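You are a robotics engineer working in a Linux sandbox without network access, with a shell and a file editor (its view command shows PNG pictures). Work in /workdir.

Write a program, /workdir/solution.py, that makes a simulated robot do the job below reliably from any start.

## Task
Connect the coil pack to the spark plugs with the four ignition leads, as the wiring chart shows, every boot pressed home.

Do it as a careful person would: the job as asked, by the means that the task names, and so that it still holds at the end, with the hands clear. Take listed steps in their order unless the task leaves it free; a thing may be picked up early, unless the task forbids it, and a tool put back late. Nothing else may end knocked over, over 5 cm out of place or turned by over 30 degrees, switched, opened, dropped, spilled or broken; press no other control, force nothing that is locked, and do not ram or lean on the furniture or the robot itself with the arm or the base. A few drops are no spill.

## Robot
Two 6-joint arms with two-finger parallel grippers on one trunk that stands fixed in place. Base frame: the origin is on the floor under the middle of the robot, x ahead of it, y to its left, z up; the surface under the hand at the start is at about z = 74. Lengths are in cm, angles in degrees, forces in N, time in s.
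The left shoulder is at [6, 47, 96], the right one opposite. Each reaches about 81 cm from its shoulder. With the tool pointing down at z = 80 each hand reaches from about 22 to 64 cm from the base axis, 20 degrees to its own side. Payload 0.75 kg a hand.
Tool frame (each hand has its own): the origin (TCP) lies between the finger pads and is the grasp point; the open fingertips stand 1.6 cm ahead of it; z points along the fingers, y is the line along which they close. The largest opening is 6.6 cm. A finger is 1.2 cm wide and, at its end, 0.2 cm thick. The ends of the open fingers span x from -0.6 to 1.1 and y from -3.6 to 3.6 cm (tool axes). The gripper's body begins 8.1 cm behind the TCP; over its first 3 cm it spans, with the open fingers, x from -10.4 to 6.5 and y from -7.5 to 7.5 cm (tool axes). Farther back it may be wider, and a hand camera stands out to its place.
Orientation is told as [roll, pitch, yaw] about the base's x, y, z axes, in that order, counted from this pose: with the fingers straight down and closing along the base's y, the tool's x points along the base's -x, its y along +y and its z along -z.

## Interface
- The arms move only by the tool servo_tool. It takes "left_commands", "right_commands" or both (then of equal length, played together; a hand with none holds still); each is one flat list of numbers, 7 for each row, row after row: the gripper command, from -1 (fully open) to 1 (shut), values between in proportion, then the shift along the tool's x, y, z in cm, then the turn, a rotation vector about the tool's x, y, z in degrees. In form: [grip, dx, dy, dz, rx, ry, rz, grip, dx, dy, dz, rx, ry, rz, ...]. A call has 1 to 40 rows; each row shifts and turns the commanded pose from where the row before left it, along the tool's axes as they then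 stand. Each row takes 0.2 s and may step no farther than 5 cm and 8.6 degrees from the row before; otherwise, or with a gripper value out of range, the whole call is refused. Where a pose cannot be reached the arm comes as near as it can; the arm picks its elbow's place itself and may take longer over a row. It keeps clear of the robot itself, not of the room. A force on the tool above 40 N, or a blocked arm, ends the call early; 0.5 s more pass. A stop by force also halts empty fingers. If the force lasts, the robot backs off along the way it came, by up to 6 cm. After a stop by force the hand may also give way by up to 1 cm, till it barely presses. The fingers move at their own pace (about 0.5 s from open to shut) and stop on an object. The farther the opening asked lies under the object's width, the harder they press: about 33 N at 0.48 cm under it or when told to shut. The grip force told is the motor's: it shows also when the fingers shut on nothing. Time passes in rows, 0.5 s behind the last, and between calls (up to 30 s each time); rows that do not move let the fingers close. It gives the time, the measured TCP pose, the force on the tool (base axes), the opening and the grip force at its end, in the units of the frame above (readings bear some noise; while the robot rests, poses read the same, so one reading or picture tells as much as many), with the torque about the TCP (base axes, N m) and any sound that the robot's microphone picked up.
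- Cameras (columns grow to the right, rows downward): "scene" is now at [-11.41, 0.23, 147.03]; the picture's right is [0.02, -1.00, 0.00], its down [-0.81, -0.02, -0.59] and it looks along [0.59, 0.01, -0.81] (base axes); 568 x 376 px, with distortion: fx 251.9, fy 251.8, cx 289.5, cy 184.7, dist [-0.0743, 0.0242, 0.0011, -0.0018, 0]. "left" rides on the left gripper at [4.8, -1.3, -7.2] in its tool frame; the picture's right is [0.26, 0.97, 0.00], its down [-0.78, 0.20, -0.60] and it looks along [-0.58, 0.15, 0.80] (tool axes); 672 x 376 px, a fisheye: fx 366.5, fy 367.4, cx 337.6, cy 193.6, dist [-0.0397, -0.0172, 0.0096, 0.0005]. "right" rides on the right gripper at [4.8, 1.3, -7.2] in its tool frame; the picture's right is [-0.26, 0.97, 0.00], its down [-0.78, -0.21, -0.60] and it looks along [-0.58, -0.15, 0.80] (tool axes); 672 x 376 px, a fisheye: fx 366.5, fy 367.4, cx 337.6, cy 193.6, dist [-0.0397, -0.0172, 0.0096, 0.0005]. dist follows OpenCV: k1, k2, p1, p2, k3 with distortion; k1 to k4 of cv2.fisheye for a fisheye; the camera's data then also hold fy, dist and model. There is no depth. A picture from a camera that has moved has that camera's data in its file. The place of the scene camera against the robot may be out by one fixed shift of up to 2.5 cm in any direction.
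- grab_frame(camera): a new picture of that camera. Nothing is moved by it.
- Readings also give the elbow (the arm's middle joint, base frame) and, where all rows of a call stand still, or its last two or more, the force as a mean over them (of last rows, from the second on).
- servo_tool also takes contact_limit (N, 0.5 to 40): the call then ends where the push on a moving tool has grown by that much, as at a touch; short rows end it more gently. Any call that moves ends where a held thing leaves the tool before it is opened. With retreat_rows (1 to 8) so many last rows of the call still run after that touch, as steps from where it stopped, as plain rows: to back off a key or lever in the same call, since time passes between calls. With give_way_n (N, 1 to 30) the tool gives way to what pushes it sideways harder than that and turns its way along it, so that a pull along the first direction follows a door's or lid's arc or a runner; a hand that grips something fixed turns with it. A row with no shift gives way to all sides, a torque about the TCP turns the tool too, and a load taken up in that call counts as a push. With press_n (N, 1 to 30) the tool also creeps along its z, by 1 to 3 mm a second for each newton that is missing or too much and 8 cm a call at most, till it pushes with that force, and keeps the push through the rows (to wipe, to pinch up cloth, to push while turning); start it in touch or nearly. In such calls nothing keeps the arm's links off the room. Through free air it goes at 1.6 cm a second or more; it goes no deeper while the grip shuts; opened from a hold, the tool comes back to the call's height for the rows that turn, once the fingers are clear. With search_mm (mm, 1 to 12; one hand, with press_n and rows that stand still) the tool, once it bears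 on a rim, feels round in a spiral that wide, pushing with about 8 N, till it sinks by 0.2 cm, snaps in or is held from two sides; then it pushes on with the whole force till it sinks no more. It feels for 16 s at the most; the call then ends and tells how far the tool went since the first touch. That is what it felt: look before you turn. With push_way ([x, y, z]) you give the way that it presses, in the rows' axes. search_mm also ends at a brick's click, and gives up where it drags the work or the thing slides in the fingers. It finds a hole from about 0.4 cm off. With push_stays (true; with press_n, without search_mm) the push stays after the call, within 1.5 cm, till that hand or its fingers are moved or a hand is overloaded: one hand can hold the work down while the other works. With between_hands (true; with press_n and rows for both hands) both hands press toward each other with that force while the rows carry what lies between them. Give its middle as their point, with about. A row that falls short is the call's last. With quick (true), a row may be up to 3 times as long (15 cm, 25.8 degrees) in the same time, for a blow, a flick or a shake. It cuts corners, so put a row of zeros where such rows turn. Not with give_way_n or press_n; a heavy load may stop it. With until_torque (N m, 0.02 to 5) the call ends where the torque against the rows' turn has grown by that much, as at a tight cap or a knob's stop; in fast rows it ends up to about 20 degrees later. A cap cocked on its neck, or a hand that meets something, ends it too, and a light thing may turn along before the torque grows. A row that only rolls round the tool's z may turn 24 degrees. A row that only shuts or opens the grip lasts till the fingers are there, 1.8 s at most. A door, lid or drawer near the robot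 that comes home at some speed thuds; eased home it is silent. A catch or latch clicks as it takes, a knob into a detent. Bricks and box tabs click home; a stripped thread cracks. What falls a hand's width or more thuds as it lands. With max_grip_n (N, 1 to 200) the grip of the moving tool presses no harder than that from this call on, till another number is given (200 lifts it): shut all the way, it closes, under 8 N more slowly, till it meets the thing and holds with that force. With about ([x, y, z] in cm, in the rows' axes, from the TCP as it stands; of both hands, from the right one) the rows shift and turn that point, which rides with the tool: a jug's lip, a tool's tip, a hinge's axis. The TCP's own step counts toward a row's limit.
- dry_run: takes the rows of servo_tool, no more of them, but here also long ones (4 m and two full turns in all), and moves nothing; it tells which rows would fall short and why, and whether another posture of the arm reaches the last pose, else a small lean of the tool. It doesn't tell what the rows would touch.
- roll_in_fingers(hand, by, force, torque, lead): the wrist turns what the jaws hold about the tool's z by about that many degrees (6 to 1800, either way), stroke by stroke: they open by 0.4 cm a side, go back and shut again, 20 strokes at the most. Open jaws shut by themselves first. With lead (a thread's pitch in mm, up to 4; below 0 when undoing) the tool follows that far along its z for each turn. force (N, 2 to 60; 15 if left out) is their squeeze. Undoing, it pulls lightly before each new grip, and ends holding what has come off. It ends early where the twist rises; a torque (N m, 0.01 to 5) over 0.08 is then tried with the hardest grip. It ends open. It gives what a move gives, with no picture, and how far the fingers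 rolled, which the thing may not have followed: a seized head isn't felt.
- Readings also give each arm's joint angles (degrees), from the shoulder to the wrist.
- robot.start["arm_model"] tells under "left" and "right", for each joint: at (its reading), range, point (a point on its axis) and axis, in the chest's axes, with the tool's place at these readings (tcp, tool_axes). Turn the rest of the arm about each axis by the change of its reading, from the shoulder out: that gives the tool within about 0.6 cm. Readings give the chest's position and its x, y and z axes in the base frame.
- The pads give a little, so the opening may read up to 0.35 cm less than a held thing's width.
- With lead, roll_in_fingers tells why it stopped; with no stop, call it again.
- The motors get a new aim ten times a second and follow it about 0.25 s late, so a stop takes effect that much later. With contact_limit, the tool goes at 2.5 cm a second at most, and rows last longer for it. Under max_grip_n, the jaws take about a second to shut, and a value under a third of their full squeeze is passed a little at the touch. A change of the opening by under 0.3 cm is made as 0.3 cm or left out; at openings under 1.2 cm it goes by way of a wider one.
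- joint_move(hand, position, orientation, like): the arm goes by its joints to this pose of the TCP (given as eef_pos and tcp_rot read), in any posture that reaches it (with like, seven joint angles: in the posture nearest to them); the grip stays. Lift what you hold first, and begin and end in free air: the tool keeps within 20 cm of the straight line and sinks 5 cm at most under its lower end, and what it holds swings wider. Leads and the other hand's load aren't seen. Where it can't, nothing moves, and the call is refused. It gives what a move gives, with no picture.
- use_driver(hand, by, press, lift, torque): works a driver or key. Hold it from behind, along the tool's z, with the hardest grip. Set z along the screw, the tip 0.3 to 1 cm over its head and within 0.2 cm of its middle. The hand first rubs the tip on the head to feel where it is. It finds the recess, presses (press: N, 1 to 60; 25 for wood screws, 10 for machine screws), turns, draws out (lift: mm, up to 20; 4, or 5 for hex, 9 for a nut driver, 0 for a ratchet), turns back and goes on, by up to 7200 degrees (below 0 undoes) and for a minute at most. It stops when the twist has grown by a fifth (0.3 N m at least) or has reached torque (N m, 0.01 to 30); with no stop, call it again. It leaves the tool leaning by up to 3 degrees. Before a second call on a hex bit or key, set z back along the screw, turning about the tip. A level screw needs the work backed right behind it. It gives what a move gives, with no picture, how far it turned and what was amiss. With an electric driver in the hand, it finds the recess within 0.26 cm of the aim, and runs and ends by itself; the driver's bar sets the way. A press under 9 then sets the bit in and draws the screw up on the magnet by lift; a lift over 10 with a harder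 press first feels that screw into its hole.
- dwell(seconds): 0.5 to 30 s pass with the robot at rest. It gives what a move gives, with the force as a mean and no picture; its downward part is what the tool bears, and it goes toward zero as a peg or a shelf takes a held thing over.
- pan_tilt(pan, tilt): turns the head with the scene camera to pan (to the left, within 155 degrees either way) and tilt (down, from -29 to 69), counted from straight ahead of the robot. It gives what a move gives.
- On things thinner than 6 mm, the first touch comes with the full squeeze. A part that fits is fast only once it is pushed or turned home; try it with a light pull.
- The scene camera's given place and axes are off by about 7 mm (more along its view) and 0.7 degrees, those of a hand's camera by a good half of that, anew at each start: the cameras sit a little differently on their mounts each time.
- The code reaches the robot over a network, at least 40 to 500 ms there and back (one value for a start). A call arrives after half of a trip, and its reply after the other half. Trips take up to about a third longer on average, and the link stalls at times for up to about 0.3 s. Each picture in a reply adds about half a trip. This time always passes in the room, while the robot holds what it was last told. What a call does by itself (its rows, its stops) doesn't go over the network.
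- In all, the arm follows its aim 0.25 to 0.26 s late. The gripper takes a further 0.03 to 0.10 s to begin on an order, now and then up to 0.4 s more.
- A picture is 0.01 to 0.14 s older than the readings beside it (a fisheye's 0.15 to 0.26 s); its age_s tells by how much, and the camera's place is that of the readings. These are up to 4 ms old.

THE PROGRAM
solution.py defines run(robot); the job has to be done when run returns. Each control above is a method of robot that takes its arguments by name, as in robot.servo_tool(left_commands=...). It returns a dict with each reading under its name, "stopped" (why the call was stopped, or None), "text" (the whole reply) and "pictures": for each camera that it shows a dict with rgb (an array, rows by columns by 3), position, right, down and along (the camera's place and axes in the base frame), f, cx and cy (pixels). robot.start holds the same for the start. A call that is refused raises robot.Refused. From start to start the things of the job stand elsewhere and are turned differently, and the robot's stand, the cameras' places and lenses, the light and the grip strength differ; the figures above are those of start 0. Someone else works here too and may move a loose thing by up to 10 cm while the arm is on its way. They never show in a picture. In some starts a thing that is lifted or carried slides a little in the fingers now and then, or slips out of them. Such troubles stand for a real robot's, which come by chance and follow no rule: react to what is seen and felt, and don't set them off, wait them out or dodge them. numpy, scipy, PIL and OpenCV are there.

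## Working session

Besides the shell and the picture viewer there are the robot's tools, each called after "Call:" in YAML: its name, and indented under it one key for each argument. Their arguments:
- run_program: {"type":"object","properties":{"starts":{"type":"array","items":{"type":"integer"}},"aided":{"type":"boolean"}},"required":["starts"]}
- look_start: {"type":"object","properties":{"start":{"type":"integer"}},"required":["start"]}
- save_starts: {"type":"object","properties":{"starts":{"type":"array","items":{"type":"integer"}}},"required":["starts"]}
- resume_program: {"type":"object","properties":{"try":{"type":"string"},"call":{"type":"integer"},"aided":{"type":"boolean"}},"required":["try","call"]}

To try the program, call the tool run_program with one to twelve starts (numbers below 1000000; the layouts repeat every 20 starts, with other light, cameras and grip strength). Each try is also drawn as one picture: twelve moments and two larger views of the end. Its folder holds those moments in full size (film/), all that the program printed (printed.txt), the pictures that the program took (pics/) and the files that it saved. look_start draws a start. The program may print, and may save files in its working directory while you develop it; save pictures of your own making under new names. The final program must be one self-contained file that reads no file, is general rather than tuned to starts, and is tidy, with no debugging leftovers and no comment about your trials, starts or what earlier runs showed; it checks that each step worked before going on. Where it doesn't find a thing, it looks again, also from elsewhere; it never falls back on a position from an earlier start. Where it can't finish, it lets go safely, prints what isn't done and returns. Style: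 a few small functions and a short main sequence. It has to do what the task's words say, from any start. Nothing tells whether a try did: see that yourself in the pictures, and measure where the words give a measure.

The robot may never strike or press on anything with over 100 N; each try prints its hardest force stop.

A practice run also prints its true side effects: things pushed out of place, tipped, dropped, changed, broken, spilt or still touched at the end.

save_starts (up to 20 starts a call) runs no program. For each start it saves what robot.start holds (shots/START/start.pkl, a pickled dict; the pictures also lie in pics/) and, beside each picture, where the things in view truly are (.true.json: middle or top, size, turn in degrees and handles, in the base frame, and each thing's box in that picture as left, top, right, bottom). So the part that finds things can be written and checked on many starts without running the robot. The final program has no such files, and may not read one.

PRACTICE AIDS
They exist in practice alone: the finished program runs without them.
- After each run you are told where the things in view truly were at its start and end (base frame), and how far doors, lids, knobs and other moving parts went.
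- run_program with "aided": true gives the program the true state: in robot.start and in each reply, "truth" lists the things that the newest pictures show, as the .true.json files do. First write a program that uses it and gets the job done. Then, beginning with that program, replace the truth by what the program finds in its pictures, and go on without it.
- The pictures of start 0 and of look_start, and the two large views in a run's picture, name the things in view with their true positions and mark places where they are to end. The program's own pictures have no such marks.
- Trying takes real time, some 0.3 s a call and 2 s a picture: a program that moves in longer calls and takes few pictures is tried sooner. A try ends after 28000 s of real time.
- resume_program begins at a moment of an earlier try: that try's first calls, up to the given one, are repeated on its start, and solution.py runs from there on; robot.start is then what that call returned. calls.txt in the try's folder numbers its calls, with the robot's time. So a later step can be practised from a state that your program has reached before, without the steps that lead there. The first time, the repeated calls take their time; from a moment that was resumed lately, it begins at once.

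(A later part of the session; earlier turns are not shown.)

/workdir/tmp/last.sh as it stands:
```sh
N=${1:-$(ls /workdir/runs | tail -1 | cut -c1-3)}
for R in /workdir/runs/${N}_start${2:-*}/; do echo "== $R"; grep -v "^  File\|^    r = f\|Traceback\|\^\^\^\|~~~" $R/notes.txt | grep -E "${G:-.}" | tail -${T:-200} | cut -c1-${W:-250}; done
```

View /workdir/tmp/a.png

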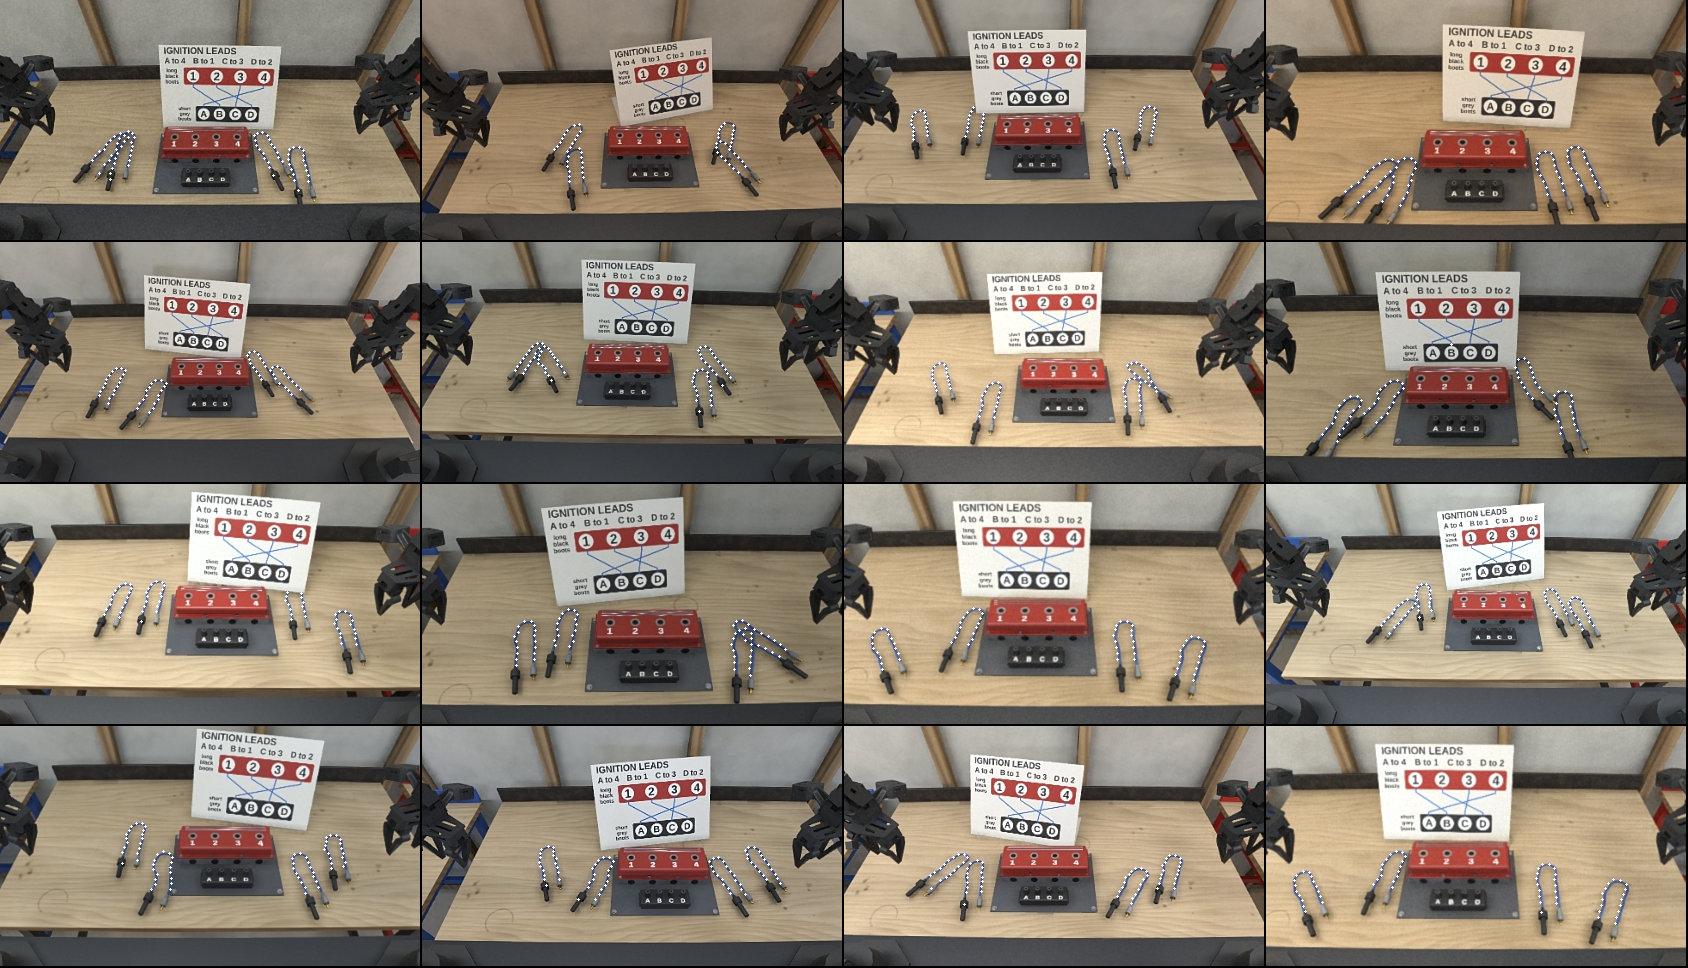

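Call:
run_program:
  starts: [0,4,5,6,9,11,13,14,15,17,18,19]
  aided: true

```text
start 0: the program ran to its end; ended at 2015 s after 972 calls; force stops 4, the hardest at 43 N; side effects: none; picture: runs/028_start0/film.png
truly, at the start (base frame, cm): blue ignition lead middle [43.3, 34.2, 74.8]; long black boot middle [32.2, 41.9, 75.3], turned -114.0 degrees; short grey boot middle [31.6, 36.1, 74.9], turned -112.0 degrees; blue ignition lead middle [42.9, 29.5, 74.8]; long black boot middle [29.6, 31.4, 75.3], turned -87.0 degrees; short grey boot middle [31.4, 26.8, 74.8], turned -88.0 degrees; blue ignition lead middle [43.0, -22.0, 74.6]; long black boot middle [29.5, -23.5, 75.3], turned -74.0 degrees; short grey boot middle [32.7, -27.6, 74.8], turned -74.0 degrees; blue ignition lead middle [35.9, -32.2, 74.6]; long black boot middle [22.7, -29.2, 75.3], turned -93.0 degrees; short grey boot middle [24.4, -34.1, 74.8], turned -93.0 degrees; wiring chart middle [62.4, -4.7, 87.3], turned -92.0 degrees
truly, at the end (base frame, cm): blue ignition lead middle [45.5, 4.0, 85.7]; long black boot middle [51.4, 13.4, 77.0], turned -102.0 degrees; blue ignition lead middle [38.2, 0.0, 88.6]; long black boot middle [43.0, 3.5, 80.2], turned -111.0 degrees; short grey boot middle [30.5, -5.4, 80.8], turned -9.0 degrees; blue ignition lead middle [41.3, 5.8, 94.1]; long black boot middle [43.0, 10.5, 80.2], turned -84.0 degrees; short grey boot middle [38.4, 3.3, 83.5], turned -108.0 degrees; blue ignition lead middle [37.0, -0.5, 92.0]; long black boot middle [43.0, -3.5, 80.2], turned -47.0 degrees; short grey boot middle [30.5, -1.8, 80.8], turned -166.0 degrees
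Setback: the short grey boot is not in sight
Setback: the short grey boot is not in sight
Setback: the left arm was stopped (out of reach)
Setback: the left arm was stopped (out of reach)
Setback: the left arm was stopped (stopped in row 2 (left hand): the force on the tool changed by as much as was asked; the commanded pose now lies on the row's line, as far along as the tool got)
Setback: the long black boot does not snap in
Setback: no boot can be taken
Setback: no boot can be taken
Setback: no boot can be taken
Setback: no boot can be taken

start 4: the program ran to its end; ended at 402 s after 189 calls; force stops 10, the hardest at 44 N; side effects: ht plug is still touched; picture: runs/028_start4/film.png
truly, at the start (base frame, cm): blue ignition lead middle [57.9, 30.0, 74.6]; long black boot middle [44.9, 33.8, 75.3], turned -96.0 degrees; short grey boot middle [46.3, 28.8, 74.8], turned -96.0 degrees; blue ignition lead middle [59.2, 18.0, 74.6]; long black boot middle [45.9, 20.8, 75.3], turned -92.0 degrees; short grey boot middle [47.6, 16.0, 74.8], turned -92.0 degrees; blue ignition lead middle [57.4, -31.1, 74.8]; long black boot middle [44.3, -27.9, 75.3], turned -94.0 degrees; short grey boot middle [45.8, -32.8, 74.8], turned -93.0 degrees; blue ignition lead middle [45.3, -45.7, 74.6]; long black boot middle [32.3, -42.1, 75.3], turned -95.0 degrees; short grey boot middle [33.7, -47.0, 74.8], turned -95.0 degrees
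truly, at the end (base frame, cm): blue ignition lead middle [53.6, -2.9, 94.2]; long black boot middle [53.0, -1.5, 80.2], turned -101.0 degrees; short grey boot middle [52.5, -5.4, 83.5], turned -112.0 degrees; blue ignition lead middle [59.2, 18.0, 74.6]; long black boot middle [45.9, 20.8, 75.3], turned -92.0 degrees; short grey boot middle [47.6, 16.0, 74.9], turned -92.0 degrees; blue ignition lead middle [57.4, -31.1, 74.8]; long black boot middle [44.3, -27.9, 75.3], turned -94.0 degrees; short grey boot middle [45.8, -32.8, 74.8], turned -93.0 degrees; blue ignition lead middle [45.3, -45.7, 74.6]; long black boot middle [32.3, -42.1, 75.3], turned -95.0 degrees; short grey boot middle [33.7, -47.0, 74.8], turned -95.0 degrees; wiring chart middle [74.1, -15.2, 87.5], turned -98.0 degrees
Setback: the long black boot does not snap in

start 5: the program ran to its end; ended at 1539 s after 746 calls; force stops 3, the hardest at 48 N; side effects: none; picture: runs/028_start5/film.png
truly, at the start (base frame, cm): blue ignition lead middle [44.2, 41.0, 74.6]; long black boot middle [30.6, 41.7, 75.3], turned -83.0 degrees; short grey boot middle [33.1, 37.2, 74.8], turned -83.0 degrees; blue ignition lead middle [49.3, 33.0, 74.6]; long black boot middle [36.7, 28.1, 75.3], turned -59.0 degrees; short grey boot middle [40.8, 24.9, 74.8], turned -59.0 degrees; blue ignition lead middle [52.8, -24.7, 74.6]; long black boot middle [39.5, -21.7, 75.3], turned -92.0 degrees; short grey boot middle [41.2, -26.6, 74.8], turned -93.0 degrees; blue ignition lead middle [56.3, -39.7, 74.6]; long black boot middle [43.6, -34.7, 75.3], turned -101.0 degrees; short grey boot middle [44.5, -39.8, 74.8], turned -102.0 degrees
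truly, at the end (base frame, cm): blue ignition lead middle [46.3, 0.4, 92.2]; long black boot middle [53.0, 3.5, 80.2], turned -116.0 degrees; short grey boot middle [40.5, -5.4, 80.8], turned -112.0 degrees; blue ignition lead middle [46.9, 6.0, 92.4]; long black boot middle [53.0, 10.5, 80.2], turned -154.0 degrees; short grey boot middle [40.5, 1.8, 80.8], turned 128.0 degrees; blue ignition lead middle [46.0, -2.4, 91.0]; long black boot middle [53.0, -10.5, 80.2], turned -33.0 degrees; short grey boot middle [40.5, 5.4, 80.8], turned -109.0 degrees; blue ignition lead middle [45.8, -1.3, 91.7]; long black boot middle [53.0, -3.5, 80.2], turned -13.0 degrees; short grey boot middle [40.5, -1.8, 80.8], turned -96.0 degrees
Setback: the right arm was stopped (stopped in row 2 (right hand): the force on the tool changed by as much as was asked; the commanded pose now lies on the row's line, as far along as the tool got)
Setback: the right arm was stopped (stopped in row 1 (right hand): the force on the tool passed its limit at 47 N (the readings are from after the stop); the commanded pose is now the measured one)
Setback: the right arm was stopped (stopped in row 2 (right hand): the force on the tool changed by as much as was asked; the commanded pose now lies on the row's line, as far along as the tool got)

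start 6: the program ran to its end; ended at 1919 s after 882 calls; force stops 5, the hardest at 44 N; side effects: none; picture: runs/028_start6/film.png
truly, at the start (base frame, cm): blue ignition lead middle [41.4, 31.1, 74.6]; long black boot middle [27.9, 30.8, 75.3], turned -78.0 degrees; short grey boot middle [30.7, 26.5, 74.8], turned -79.0 degrees; blue ignition lead middle [46.0, 19.4, 74.6]; long black boot middle [32.8, 22.2, 75.3], turned -91.0 degrees; short grey boot middle [34.5, 17.3, 74.8], turned -92.0 degrees; blue ignition lead middle [37.7, -32.8, 75.0]; long black boot middle [25.0, -27.9, 75.2], turned -101.0 degrees; short grey boot middle [26.2, -32.1, 74.9], turned -106.0 degrees; blue ignition lead middle [42.1, -38.0, 74.8]; long black boot middle [31.0, -45.7, 75.3], turned -46.0 degrees; short grey boot middle [35.4, -47.4, 74.8], turned -48.0 degrees; wiring chart middle [67.7, 3.9, 87.3], turned -83.0 degrees
truly, at the end (base frame, cm): blue ignition lead middle [36.9, -0.6, 92.3]; long black boot middle [43.0, 5.5, 80.2], turned -147.0 degrees; short grey boot middle [30.5, -3.2, 80.8], turned -153.0 degrees; blue ignition lead middle [35.8, -2.8, 91.2]; long black boot middle [43.0, -1.5, 80.2], turned -117.0 degrees; short grey boot middle [30.5, -10.4, 80.8], turned -114.0 degrees; blue ignition lead middle [39.7, -9.1, 88.8]; long black boot middle [43.0, -15.5, 80.2], turned 5.0 degrees; short grey boot middle [36.3, -14.1, 79.1], turned -29.0 degrees; blue ignition lead middle [37.1, -6.5, 91.0]; long black boot middle [43.0, -8.5, 80.2], turned 29.0 degrees; short grey boot middle [30.5, -6.9, 80.8], turned 64.0 degrees
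Setback: the right arm was stopped (stopped in row 1 (right hand): the force on the tool passed its limit at 44 N (the readings are from after the stop); the commanded pose is now the measured one)
Setback: the short grey boot is not in sight
Setback: the short grey boot is not in sight
Setback: no boot can be taken
Setback: the short grey boot is not in sight
Setback: no boot can be taken
Setback: no boot can be taken
Setback: no boot can be taken
Setback: the short grey boot is not in sight

start 9: the program ran to its end; ended at 1973 s after 908 calls; force stops 2, the hardest at 41 N; side effects: none; picture: runs/028_start9/film.png
truly, at the start (base frame, cm): blue ignition lead middle [52.2, 29.9, 74.6]; long black boot middle [40.9, 37.4, 75.3], turned -114.0 degrees; short grey boot middle [40.7, 32.3, 74.8], turned -114.0 degrees; blue ignition lead middle [60.6, 21.9, 74.6]; long black boot middle [47.0, 21.4, 75.3], turned -77.0 degrees; short grey boot middle [49.9, 17.1, 74.8], turned -78.0 degrees; blue ignition lead middle [58.2, -30.3, 74.6]; long black boot middle [44.6, -30.3, 75.3], turned -80.0 degrees; short grey boot middle [47.3, -34.7, 74.8], turned -80.0 degrees; blue ignition lead middle [53.4, -39.4, 74.6]; long black boot middle [39.9, -38.6, 75.3], turned -84.0 degrees; short grey boot middle [42.3, -43.1, 74.8], turned -84.0 degrees
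truly, at the end (base frame, cm): blue ignition lead middle [46.5, -5.1, 92.1]; long black boot middle [53.0, -1.5, 80.2], turned -113.0 degrees; short grey boot middle [40.5, -10.4, 80.8], turned -111.0 degrees; blue ignition lead middle [61.1, 16.4, 75.0]; long black boot middle [47.8, 17.3, 75.4], turned 80.0 degrees; short grey boot middle [50.4, 14.3, 75.0], turned 111.0 degrees; blue ignition lead middle [46.1, -7.6, 91.1]; long black boot middle [53.0, -15.5, 80.2], turned -41.0 degrees; short grey boot middle [40.5, 0.4, 80.8], turned -108.0 degrees; blue ignition lead middle [46.3, -6.0, 92.2]; long black boot middle [53.0, -8.5, 80.2], turned -23.0 degrees; short grey boot middle [40.5, -6.8, 80.8], turned -134.0 degrees
Setback: no boot can be taken
Setback: no boot can be taken
Setback: no boot can be taken
Setback: no boot can be taken
Setback: no boot can be taken
Setback: no boot can be taken
Setback: no boot can be taken
Setback: no boot can be taken
Setback: no boot can be taken
Setback: no boot can be taken

start 11: the program ran to its end; ended at 1596 s after 763 calls; force stops 3, the hardest at 40 N; side effects: ht coil is still touched; picture: runs/028_start11/film.png
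truly, at the start (base frame, cm): blue ignition lead middle [52.4, 25.8, 74.6]; long black boot middle [40.3, 31.9, 75.3], turned -107.0 degrees; short grey boot middle [40.8, 26.8, 74.8], turned -107.0 degrees; blue ignition lead middle [39.3, 21.8, 74.6]; long black boot middle [25.7, 21.0, 75.3], turned -74.0 degrees; short grey boot middle [28.8, 16.9, 74.8], turned -74.0 degrees; blue ignition lead middle [53.6, -37.7, 74.6]; long black boot middle [42.4, -29.9, 75.3], turned -114.0 degrees; short grey boot middle [42.1, -35.3, 75.1], turned -114.0 degrees; blue ignition lead middle [42.5, -36.5, 74.6]; long black boot middle [29.3, -39.5, 75.3], turned -67.0 degrees; short grey boot middle [32.9, -43.2, 74.8], turned -67.0 degrees
truly, at the end (base frame, cm): blue ignition lead middle [42.0, 0.9, 92.3]; long black boot middle [48.0, 5.5, 80.2], turned -164.0 degrees; short grey boot middle [35.5, -3.2, 80.8], turned 141.0 degrees; blue ignition lead middle [42.0, -5.2, 92.3]; long black boot middle [48.0, -1.5, 80.2], turned -160.0 degrees; short grey boot middle [35.5, -10.4, 80.9], turned -159.0 degrees; blue ignition lead middle [40.4, -6.4, 91.2]; long black boot middle [48.0, -8.5, 80.2], turned 28.0 degrees; short grey boot middle [35.5, -6.8, 80.8], turned -70.0 degrees; blue ignition lead middle [41.0, -7.1, 90.7]; long black boot middle [48.0, -15.5, 80.2], turned 22.0 degrees; short grey boot middle [35.5, 0.4, 80.8], turned -83.0 degrees; wiring chart middle [73.2, -12.6, 87.3], turned -76.0 degrees
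Setback: the right arm was stopped (stopped in row 23 (right hand): the held thing left the tool; the commanded pose is now the measured one)
Setback: the left hand does not hold the short grey boot properly

start 13: the program ran to its end; ended at 2060 s after 983 calls; force stops 21, the hardest at 42 N; side effects: none; picture: runs/028_start13/film.png
truly, at the start (base frame, cm): blue ignition lead middle [54.7, 50.9, 74.6]; long black boot middle [41.5, 47.7, 75.3], turned -66.0 degrees; short grey boot middle [45.1, 44.1, 74.8], turned -67.0 degrees; blue ignition lead middle [56.5, 29.2, 74.8]; long black boot middle [43.2, 31.1, 75.3], turned -86.0 degrees; short grey boot middle [45.0, 26.4, 74.8], turned -88.0 degrees; blue ignition lead middle [43.3, -21.7, 74.6]; long black boot middle [29.9, -19.6, 75.3], turned -89.0 degrees; short grey boot middle [31.9, -24.4, 74.8], turned -89.0 degrees; blue ignition lead middle [56.0, -36.8, 74.6]; long black boot middle [44.5, -29.7, 75.3], turned -111.0 degrees; short grey boot middle [44.5, -34.9, 74.8], turned -112.0 degrees; wiring chart middle [69.9, 8.8, 87.4], turned -90.0 degrees
truly, at the end (base frame, cm): blue ignition lead middle [41.5, 11.0, 92.4]; long black boot middle [48.0, 15.5, 80.2], turned -154.0 degrees; short grey boot middle [35.5, 6.8, 80.8], turned 146.0 degrees; blue ignition lead middle [50.3, 11.8, 84.0]; long black boot middle [48.0, 8.5, 80.6], turned -34.0 degrees; short grey boot middle [39.7, 4.7, 81.4], turned -56.0 degrees; blue ignition lead middle [41.1, 3.1, 91.5]; long black boot middle [48.0, 1.5, 80.2], turned -2.0 degrees; short grey boot middle [35.5, 3.2, 80.8], turned 5.0 degrees; blue ignition lead middle [56.0, -36.8, 74.6]; long black boot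 middle [44.5, -29.7, 75.3], turned -111.0 degrees; short grey boot middle [44.5, -34.9, 74.8], turned -112.0 degrees
Setback: the long black boot does not snap in
Setback: the long black boot does not snap in
Setback: the long black boot does not snap in
Setback: the long black boot does not snap in
Setback: the long black boot does not snap in
Setback: the long black boot does not snap in
Setback: the long black boot does not snap in

start 14: the program ran to its end; ended at 1640 s after 754 calls; force stops 0; side effects: none; picture: runs/028_start14/film.png
truly, at the start (base frame, cm): blue ignition lead middle [34.9, 29.1, 74.6]; long black boot middle [25.2, 38.6, 75.3], turned -124.0 degrees; short grey boot middle [24.1, 33.5, 74.8], turned -124.0 degrees; blue ignition lead middle [34.4, 20.9, 74.7]; long black boot middle [22.8, 26.9, 75.3], turned -116.0 degrees; short grey boot middle [22.5, 21.8, 74.8], turned -116.0 degrees; blue ignition lead middle [37.1, -22.0, 74.6]; long black boot middle [23.6, -21.2, 75.3], turned -83.0 degrees; short grey boot middle [26.1, -25.7, 74.8], turned -83.0 degrees; blue ignition lead middle [39.1, -31.9, 74.6]; long black boot middle [25.5, -31.5, 75.3], turned -81.0 degrees; short grey boot middle [28.1, -36.0, 74.8], turned -82.0 degrees; wiring chart middle [65.8, -10.9, 87.3], turned -94.0 degrees
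truly, at the end (base frame, cm): blue ignition lead middle [36.7, 6.4, 92.0]; long black boot middle [43.0, 10.5, 80.2], turned 153.0 degrees; short grey boot middle [30.5, 1.8, 80.8], turned 91.0 degrees; blue ignition lead middle [37.0, 0.4, 92.2]; long black boot middle [43.0, 3.5, 80.2], turned -105.0 degrees; short grey boot middle [30.5, -5.4, 80.8], turned -115.0 degrees; blue ignition lead middle [36.2, -2.2, 90.6]; long black boot middle [43.0, -10.5, 80.2], turned 25.0 degrees; short grey boot middle [30.5, 5.4, 80.8], turned -90.0 degrees; blue ignition lead middle [36.0, -1.3, 91.5]; long black boot middle [43.0, -3.5, 80.2], turned 23.0 degrees; short grey boot middle [30.5, -1.8, 80.8], turned 39.0 degrees
Setback: the short grey boot is not in sight
Setback: the left arm was stopped (stopped in row 4 (left hand): the force on the tool changed by as much as was asked; the commanded pose now lies on the row's line, as far along as the tool got)

start 15: the program ran to its end; ended at 1319 s after 643 calls; force stops 1, the hardest at 40 N; side effects: none; picture: runs/028_start15/film.png
truly, at the start (base frame, cm): blue ignition lead middle [45.7, 38.1, 74.6]; long black boot middle [32.8, 42.4, 75.3], turned -98.0 degrees; short grey boot middle [34.0, 37.4, 74.8], turned -98.0 degrees; blue ignition lead middle [39.5, 21.5, 74.5]; long black boot middle [28.3, 28.4, 75.3], turned -118.0 degrees; short grey boot middle [27.7, 23.3, 74.8], turned -118.0 degrees; blue ignition lead middle [55.5, -20.5, 74.6]; long black boot middle [42.0, -22.4, 75.3], turned -70.0 degrees; short grey boot middle [45.4, -26.2, 74.8], turned -70.0 degrees; blue ignition lead middle [46.9, -29.9, 74.6]; long black boot middle [34.1, -34.7, 75.3], turned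 -56.0 degrees; short grey boot middle [38.3, -37.6, 74.8], turned -56.0 degrees
truly, at the end (base frame, cm): blue ignition lead middle [41.9, 0.3, 92.2]; long black boot middle [48.0, 3.5, 80.2], turned -119.0 degrees; short grey boot middle [35.5, -5.4, 80.8], turned -117.0 degrees; blue ignition lead middle [42.9, 5.3, 92.3]; long black boot middle [48.0, 10.5, 80.2], turned -158.0 degrees; short grey boot middle [35.5, 1.8, 80.8], turned 165.0 degrees; blue ignition lead middle [41.2, -2.2, 90.7]; long black boot middle [48.0, -10.5, 80.2], turned 17.0 degrees; short grey boot middle [35.5, 5.3, 80.8], turned -73.0 degrees; blue ignition lead middle [40.6, -1.5, 91.3]; long black boot middle [48.0, -3.5, 80.2], turned 16.0 degrees; short grey boot middle [35.5, -1.8, 80.8], turned -83.0 degrees

start 17: the program ran to its end; ended at 1574 s after 759 calls; force stops 2, the hardest at 40 N; side effects: none; picture: runs/028_start17/film.png
truly, at the start (base frame, cm): blue ignition lead middle [57.1, 37.3, 75.1]; long black boot middle [43.8, 39.5, 75.3], turned 70.0 degrees; short grey boot middle [46.7, 42.6, 75.0], turned 75.0 degrees; blue ignition lead middle [55.8, 30.9, 74.6]; long black boot middle [43.0, 25.9, 75.3], turned -58.0 degrees; short grey boot middle [47.8, 22.2, 74.8], turned -56.0 degrees; blue ignition lead middle [43.8, -26.7, 74.6]; long black boot middle [30.6, -23.5, 75.3], turned -94.0 degrees; short grey boot middle [32.2, -28.4, 74.8], turned -94.0 degrees; blue ignition lead middle [56.5, -32.1, 74.6]; long black boot middle [43.1, -34.2, 75.3], turned -71.0 degrees; short grey boot middle [46.4, -38.1, 74.8], turned -71.0 degrees
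truly, at the end (base frame, cm): blue ignition lead middle [46.0, -0.6, 91.1]; long black boot middle [53.0, 3.5, 80.2], turned 69.0 degrees; short grey boot middle [40.5, -5.4, 80.8], turned 70.0 degrees; blue ignition lead middle [46.9, 6.1, 92.4]; long black boot middle [53.0, 10.5, 80.2], turned -149.0 degrees; short grey boot middle [40.5, 1.8, 80.8], turned 126.0 degrees; blue ignition lead middle [46.1, -0.8, 91.7]; long black boot middle [53.0, -3.5, 80.2], turned -27.0 degrees; short grey boot middle [40.5, -1.8, 80.8], turned -112.0 degrees; blue ignition lead middle [46.2, -2.2, 91.2]; long black boot middle [53.0, -10.5, 80.2], turned -37.0 degrees; short grey boot middle [40.5, 5.3, 80.8], turned -112.0 degrees
Setback: the right arm was stopped (stopped in row 2 (right hand): the force on the tool changed by as much as was asked; the commanded pose now lies on the row's line, as far along as the tool got)

start 18: the program ran to its end; ended at 1551 s after 669 calls; force stops 0; side effects: none; picture: runs/028_start18/film.png
truly, at the start (base frame, cm): blue ignition lead middle [49.3, 40.8, 74.6]; long black boot middle [36.1, 37.3, 75.3], turned -65.0 degrees; short grey boot middle [39.9, 33.8, 74.8], turned -65.0 degrees; blue ignition lead middle [39.0, 20.4, 74.6]; long black boot middle [25.7, 23.3, 75.3], turned -92.0 degrees; short grey boot middle [27.4, 18.4, 74.8], turned -92.0 degrees; blue ignition lead middle [41.6, -30.0, 74.6]; long black boot middle [28.9, -25.6, 75.3], turned -98.0 degrees; short grey boot middle [29.7, -30.6, 74.8], turned -100.0 degrees; blue ignition lead middle [49.7, -35.6, 75.1]; long black boot middle [37.2, -40.2, 75.3], turned 104.0 degrees; short grey boot middle [41.0, -42.2, 74.9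], turned 136.0 degrees; wiring chart middle [72.0, 1.5, 87.3], turned -88.0 degrees
truly, at the end (base frame, cm): blue ignition lead middle [41.6, 1.0, 92.3]; long black boot middle [48.0, 5.5, 80.2], turned -164.0 degrees; short grey boot middle [35.5, -3.2, 80.8], turned 113.0 degrees; blue ignition lead middle [41.5, -5.3, 92.3]; long black boot middle [48.0, -1.5, 80.2], turned -113.0 degrees; short grey boot middle [35.5, -10.4, 80.8], turned -116.0 degrees; blue ignition lead middle [40.7, -7.0, 91.7]; long black boot middle [48.0, -8.5, 80.2], turned 13.0 degrees; short grey boot middle [35.5, -6.8, 80.8], turned -102.0 degrees; blue ignition lead middle [40.7, -8.3, 91.8]; long black boot middle [48.0, -15.5, 80.2], turned -170.0 degrees; short grey boot middle [35.5, 0.3, 80.8], turned 168.0 degrees

start 19: the program ran to its end; ended at 1926 s after 882 calls; force stops 2, the hardest at 41 N; side effects: none; picture: runs/028_start19/film.png
truly, at the start (base frame, cm): blue ignition lead middle [33.6, 38.1, 74.5]; long black boot middle [21.7, 44.0, 75.3], turned -112.0 degrees; short grey boot middle [21.7, 38.8, 74.8], turned -111.0 degrees; blue ignition lead middle [40.4, 26.8, 74.5]; long black boot middle [30.0, 34.7, 75.3], turned -125.0 degrees; short grey boot middle [28.8, 29.6, 74.8], turned -125.0 degrees; blue ignition lead middle [49.6, -16.6, 74.6]; long black boot middle [36.3, -20.2, 75.3], turned -54.0 degrees; short grey boot middle [40.6, -23.0, 74.8], turned -54.0 degrees; blue ignition lead middle [35.7, -26.7, 74.6]; long black boot middle [22.1, -25.2, 75.3], turned -81.0 degrees; short grey boot middle [24.7, -29.6, 74.8], turned -81.0 degrees; wiring chart middle [62.1, 7.9, 87.3], turned -89.0 degrees
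truly, at the end (base frame, cm): blue ignition lead middle [36.4, 4.9, 92.1]; long black boot middle [43.0, 8.5, 80.2], turned -68.0 degrees; short grey boot middle [30.5, -0.4, 80.8], turned -64.0 degrees; blue ignition lead middle [37.6, 10.8, 92.4]; long black boot middle [43.0, 15.5, 80.2], turned -150.0 degrees; short grey boot middle [30.5, 6.8, 80.8], turned -145.0 degrees; blue ignition lead middle [50.8, -16.6, 74.6]; long black boot middle [37.0, -14.2, 75.3], turned -78.0 degrees; short grey boot middle [40.7, -22.3, 74.9], turned -61.0 degrees; blue ignition lead middle [49.7, -0.3, 86.7]; long black boot middle [43.0, 1.5, 80.5], turned 28.0 degrees; short grey boot middle [44.0, -11.5, 80.7], turned 11.0 degrees
Setback: no boot can be taken
Setback: no boot can be taken
Setback: the short grey boot is not in sight
Setback: no boot can be taken
Setback: no boot can be taken
Setback: no boot can be taken
Setback: no boot can be taken
Setback: no boot can be taken
```

```bash
cd /workdir; for s in 4 11; do G="STEP|PRINT|stopped|entered|pressed|END|CRASH|Error|line " W=220 T=32 sh tmp/last.sh 028 $s; tail -12 runs/028_start$s/notes.txt | cut -c1-200; done
```

```text
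== /workdir/runs/028_start4/
#58 t128 c9 STEP 2 D []
#116 t243 c24  entered True [ 0.1  -0.06 -2.68] [-0.    0.01 -1.  ] [0.6, -0.3, 5.2] true [-0.09 -0.25 -2.5 ] [-0.02  0.01 -1.  ]
#117 t248 c24    call servo_tool {'press_n': 13, 'give_way_n': 1} {'stopped': 'stopped in row 20 (left hand): the force on the tool passed its limit at 40 N (the readings are from after the stop); the commanded pose is n
#119 t252 c24    call servo_tool {'press_n': 17, 'give_way_n': 1} {'stopped': 'stopped in row 13 (left hand): the force on the tool passed its limit at 40 N (the readings are from after the stop); the commanded pose is n
#121 t256 c24    call servo_tool {'press_n': 21, 'give_way_n': 1} {'stopped': 'stopped in row 13 (left hand): the force on the tool passed its limit at 40 N (the readings are from after the stop); the commanded pose is n
#123 t261 c24    call servo_tool {'press_n': 25, 'give_way_n': 1} {'stopped': 'stopped in row 12 (left hand): the force on the tool passed its limit at 43 N (the readings are from after the stop); the commanded pose is n
#125 t265 c24    call servo_tool {'press_n': 28, 'give_way_n': 1} {'stopped': 'stopped in row 12 (left hand): the force on the tool passed its limit at 44 N (the readings are from after the stop); the commanded pose is n
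#127 t268 c24    call servo_tool {'press_n': 30, 'give_way_n': 1} {'stopped': 'stopped in row 7 (left hand): the force on the tool passed its limit at 40 N (the readings are from after the stop); the commanded pose is no
#129 t273 c24    call servo_tool {'press_n': 30, 'give_way_n': 1} {'stopped': 'stopped in row 13 (left hand): the force on the tool passed its limit at 42 N (the readings are from after the stop); the commanded pose is n
#130 t274 c24 PRINT Setback: the long black boot does not snap in
#169 t366 c34 STEP 2 D []
#183 t386 c34    call servo_tool {'press_n': 13, 'give_way_n': 1} {'stopped': 'stopped in row 7 (left hand): the force on the tool passed its limit at 40 N (the readings are from after the stop); the commanded pose is no
#185 t391 c34    call servo_tool {'press_n': 17, 'give_way_n': 1} {'stopped': 'stopped in row 13 (left hand): the force on the tool passed its limit at 41 N (the readings are from after the stop); the commanded pose is n
#187 t395 c34    call servo_tool {'press_n': 21, 'give_way_n': 1} {'stopped': 'stopped in row 13 (left hand): the force on the tool passed its limit at 43 N (the readings are from after the stop); the commanded pose is n
#189 t402 c34 CRASH nect(cell)
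    wrap(g,'press_home',lambda r,arm,held,hole:note(' pressed',held.kind.name[-5:],SENT[-2]['options']['press_n'],apply(arm.T,held.tip)-hole,arm.T[:3,:3]@held.way,arm.read('contact_force'),tr(held.kind,hole)))
KeyError: 'press_n'
    ~~~~~~~~~~~^^^^^^^^^^^^^^^^^^^^^^^^
  File "solution.py", line 1416, in press_again
    press_home(grasp.arm, grasp.held, cell.hole(name))
    ~~~~~~~~~~^^^^^^^^^^^^^^^^^^^^^^^^^^^^^^^^^^^^^^^^
  File "solution.py", line 1572, in g
    r = f(*a, **k); after(r, *a, **k); return r
                    ~~~~~^^^^^^^^^^^^
  File "solution.py", line 1647, in <lambda>
    wrap(g,'press_home',lambda r,arm,held,hole:note(' pressed',held.kind.name[-5:],SENT[-2]['options']['press_n'],apply(arm.T,held.tip)-hole,arm.T[:3,:3]@held.way,arm.read('contact_force'),tr(held.kin
                                                                                   ~~~~~~~~~~~~~~~~~~~^^^^^^^^^^^
KeyError: 'press_n'

== /workdir/runs/028_start11/
#116 t251 c28  pressed black 21 [ 0.12 -0.42 -4.87] [ 0.02 -0.05 -1.  ] [6.5, -7.9, 14.6] true [-0.13  0.54 -4.8 ] [-0.  0. -1.]
#142 t307 c36 STEP 2 D ['2']
#183 t364 c39  entered True [ 0.1  -0.07 -1.01] [ 0.   -0.01 -1.  ] [0.6, -4.2, 8.0] true [-0.03  0.41 -0.86] [-0.01  0.02 -1.  ]
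#184 t368 c39    call servo_tool {'press_n': 13, 'give_way_n': 1} {'stopped': 'stopped in row 20 (left hand): the force on the tool passed its limit at 40 N (the readings are from after the stop); the commanded pose is n
#186 t374 c39    call servo_tool {'press_n': 17, 'give_way_n': 1} {'stopped': 'stopped in row 19 (left hand): the force on the tool passed its limit at 40 N (the readings are from after the stop); the commanded pose is n
#188 t378 c39    call servo_tool {'press_n': 21, 'give_way_n': 1} {'stopped': 'stopped in row 12 (left hand): the force on the tool passed its limit at 40 N (the readings are from after the stop); the commanded pose is n
#190 t384 c39  pressed  grey 7 [ 0.28 -0.17 -1.42] [ 0.11 -0.05 -0.99] [-1.0, -2.6, 12.1] true [-0.04  0.45 -1.26] [-0.01  0.03 -1.  ]
#210 t433 c46 STEP 3 C ['2', 'D']
#269 t549 c61  entered True [ 0.07  0.08 -2.59] [-0.01 -0.   -1.  ] [-11.1, -5.7, 10.5] true [-0.01  0.48 -2.5 ] [ 0.01 -0.02 -1.  ]
#274 t574 c61  pressed black 25 [ 0.06  0.29 -4.98] [ 0.01  0.04 -1.  ] [7.2, 7.6, 14.4] true [-0.04  0.53 -4.8 ] [ 0. -0. -1.]
#300 t643 c72 STEP 3 C ['2', '3', 'D']
#310 t663 c74    call servo_tool {} {'stopped': 'stopped in row 23 (right hand): the held thing left the tool; the commanded pose is now the measured one'} 
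#311 t664 c74 PRINT Setback: the right arm was stopped (stopped in row 23 (right hand): the held thing left the tool; the commanded pose is now the measured one)
#340 t730 c86 STEP 3 C ['2', '3', 'D']
#390 t804 c90  entered True [-0.    0.   -0.88] [ 0.01 -0.01 -1.  ] [-4.1, -8.9, 13.7] true [-0.1   0.37 -0.86] [-0.02 -0.01 -1.  ]
#392 t814 c90  pressed  grey 13 [ 0.05  0.04 -1.38] [ 0.03  0.   -1.  ] [-2.9, -6.5, 17.5] true [-0.1   0.37 -1.36] [-0.02 -0.01 -1.  ]
#421 t886 c105 STEP 1 B ['2', '3', 'C', 'D']
#480 t993 c120  entered True [ 0.05 -0.18 -2.54] [-0.   -0.01 -1.  ] [-0.9, 1.0, 8.0] true [-0.21  0.54 -2.6 ] [-0.  0. -1.]
#484 t1013 c120  pressed black 21 [ 0.33 -0.65 -4.75] [ 0.05 -0.07 -1.  ] [7.9, -7.8, 15.8] true [-0.21  0.54 -4.8 ] [-0.  0. -1.]
#510 t1077 c135 STEP 1 B ['1', '2', '3', 'C', 'D']
#523 t1099 c137 PRINT Setback: the left hand does not hold the short grey boot properly
#553 t1167 c152 STEP 1 B ['1', '2', '3', 'C', 'D']
#596 t1235 c156  entered True [ 0.01 -0.16 -0.91] [-0.   -0.01 -1.  ] [0.2, -1.1, 5.3] true [-0.11  0.38 -0.86] [ 0.  0. -1.]
#598 t1245 c156  pressed  grey 13 [ 0.01 -0.08 -1.51] [-0.    0.01 -1.  ] [0.4, -0.9, 12.9] true [-0.11  0.38 -1.36] [ 0.  0. -1.]
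#618 t1301 c170 STEP 4 A ['1', '2', '3', 'B', 'C', 'D']
#670 t1409 c183  entered True [-0.11  0.05 -2.84] [-0.01 -0.01 -1.  ] [-4.4, -2.8, 10.8] true [ 0.04  0.53 -2.6 ] [ 0. -0. -1.]
#674 t1429 c183  pressed black 21 [ 0.1   0.19 -5.12] [ 0.03  0.03 -1.  ] [4.7, 2.5, 15.6] true [ 0.04  0.53 -4.8 ] [ 0. -0. -1.]
#709 t1511 c206 STEP 4 A ['1', '2', '3', '4', 'B', 'C', 'D']
#759 t1588 c211  entered True [ 0.06  0.03 -1.01] [ 0.01  0.   -1.  ] [-4.2, -12.1, 15.1] true [-0.19  0.38 -0.86] [-0.02 -0.   -1.  ]
#763 t1596 c211 CRASH "solution.py", line 1533, in connect
    wrap(g,'press_home',lambda r,arm,held,hole:note(' pressed',held.kind.name[-5:],SENT[-2]['options']['press_n'],apply(arm.T,held.tip)-hole,arm.T[:3,:3]@held.way,arm.read('contact_force'),tr(held.kind,hole)))
KeyError: 'press_n'
    plug_in(cell, arm, grasp.held, hole)
    ~~~~~~~^^^^^^^^^^^^^^^^^^^^^^^^^^^^^
  File "solution.py", line 1292, in plug_in
    return press_home(arm, held, hole)
  File "solution.py", line 1572, in g
    r = f(*a, **k); after(r, *a, **k); return r
                    ~~~~~^^^^^^^^^^^^
  File "solution.py", line 1647, in <lambda>
    wrap(g,'press_home',lambda r,arm,held,hole:note(' pressed',held.kind.name[-5:],SENT[-2]['options']['press_n'],apply(arm.T,held.tip)-hole,arm.T[:3,:3]@held.way,arm.read('contact_force'),tr(held.kin
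                                                                                   ~~~~~~~~~~~~~~~~~~~^^^^^^^^^^^
KeyError: 'press_n'
```

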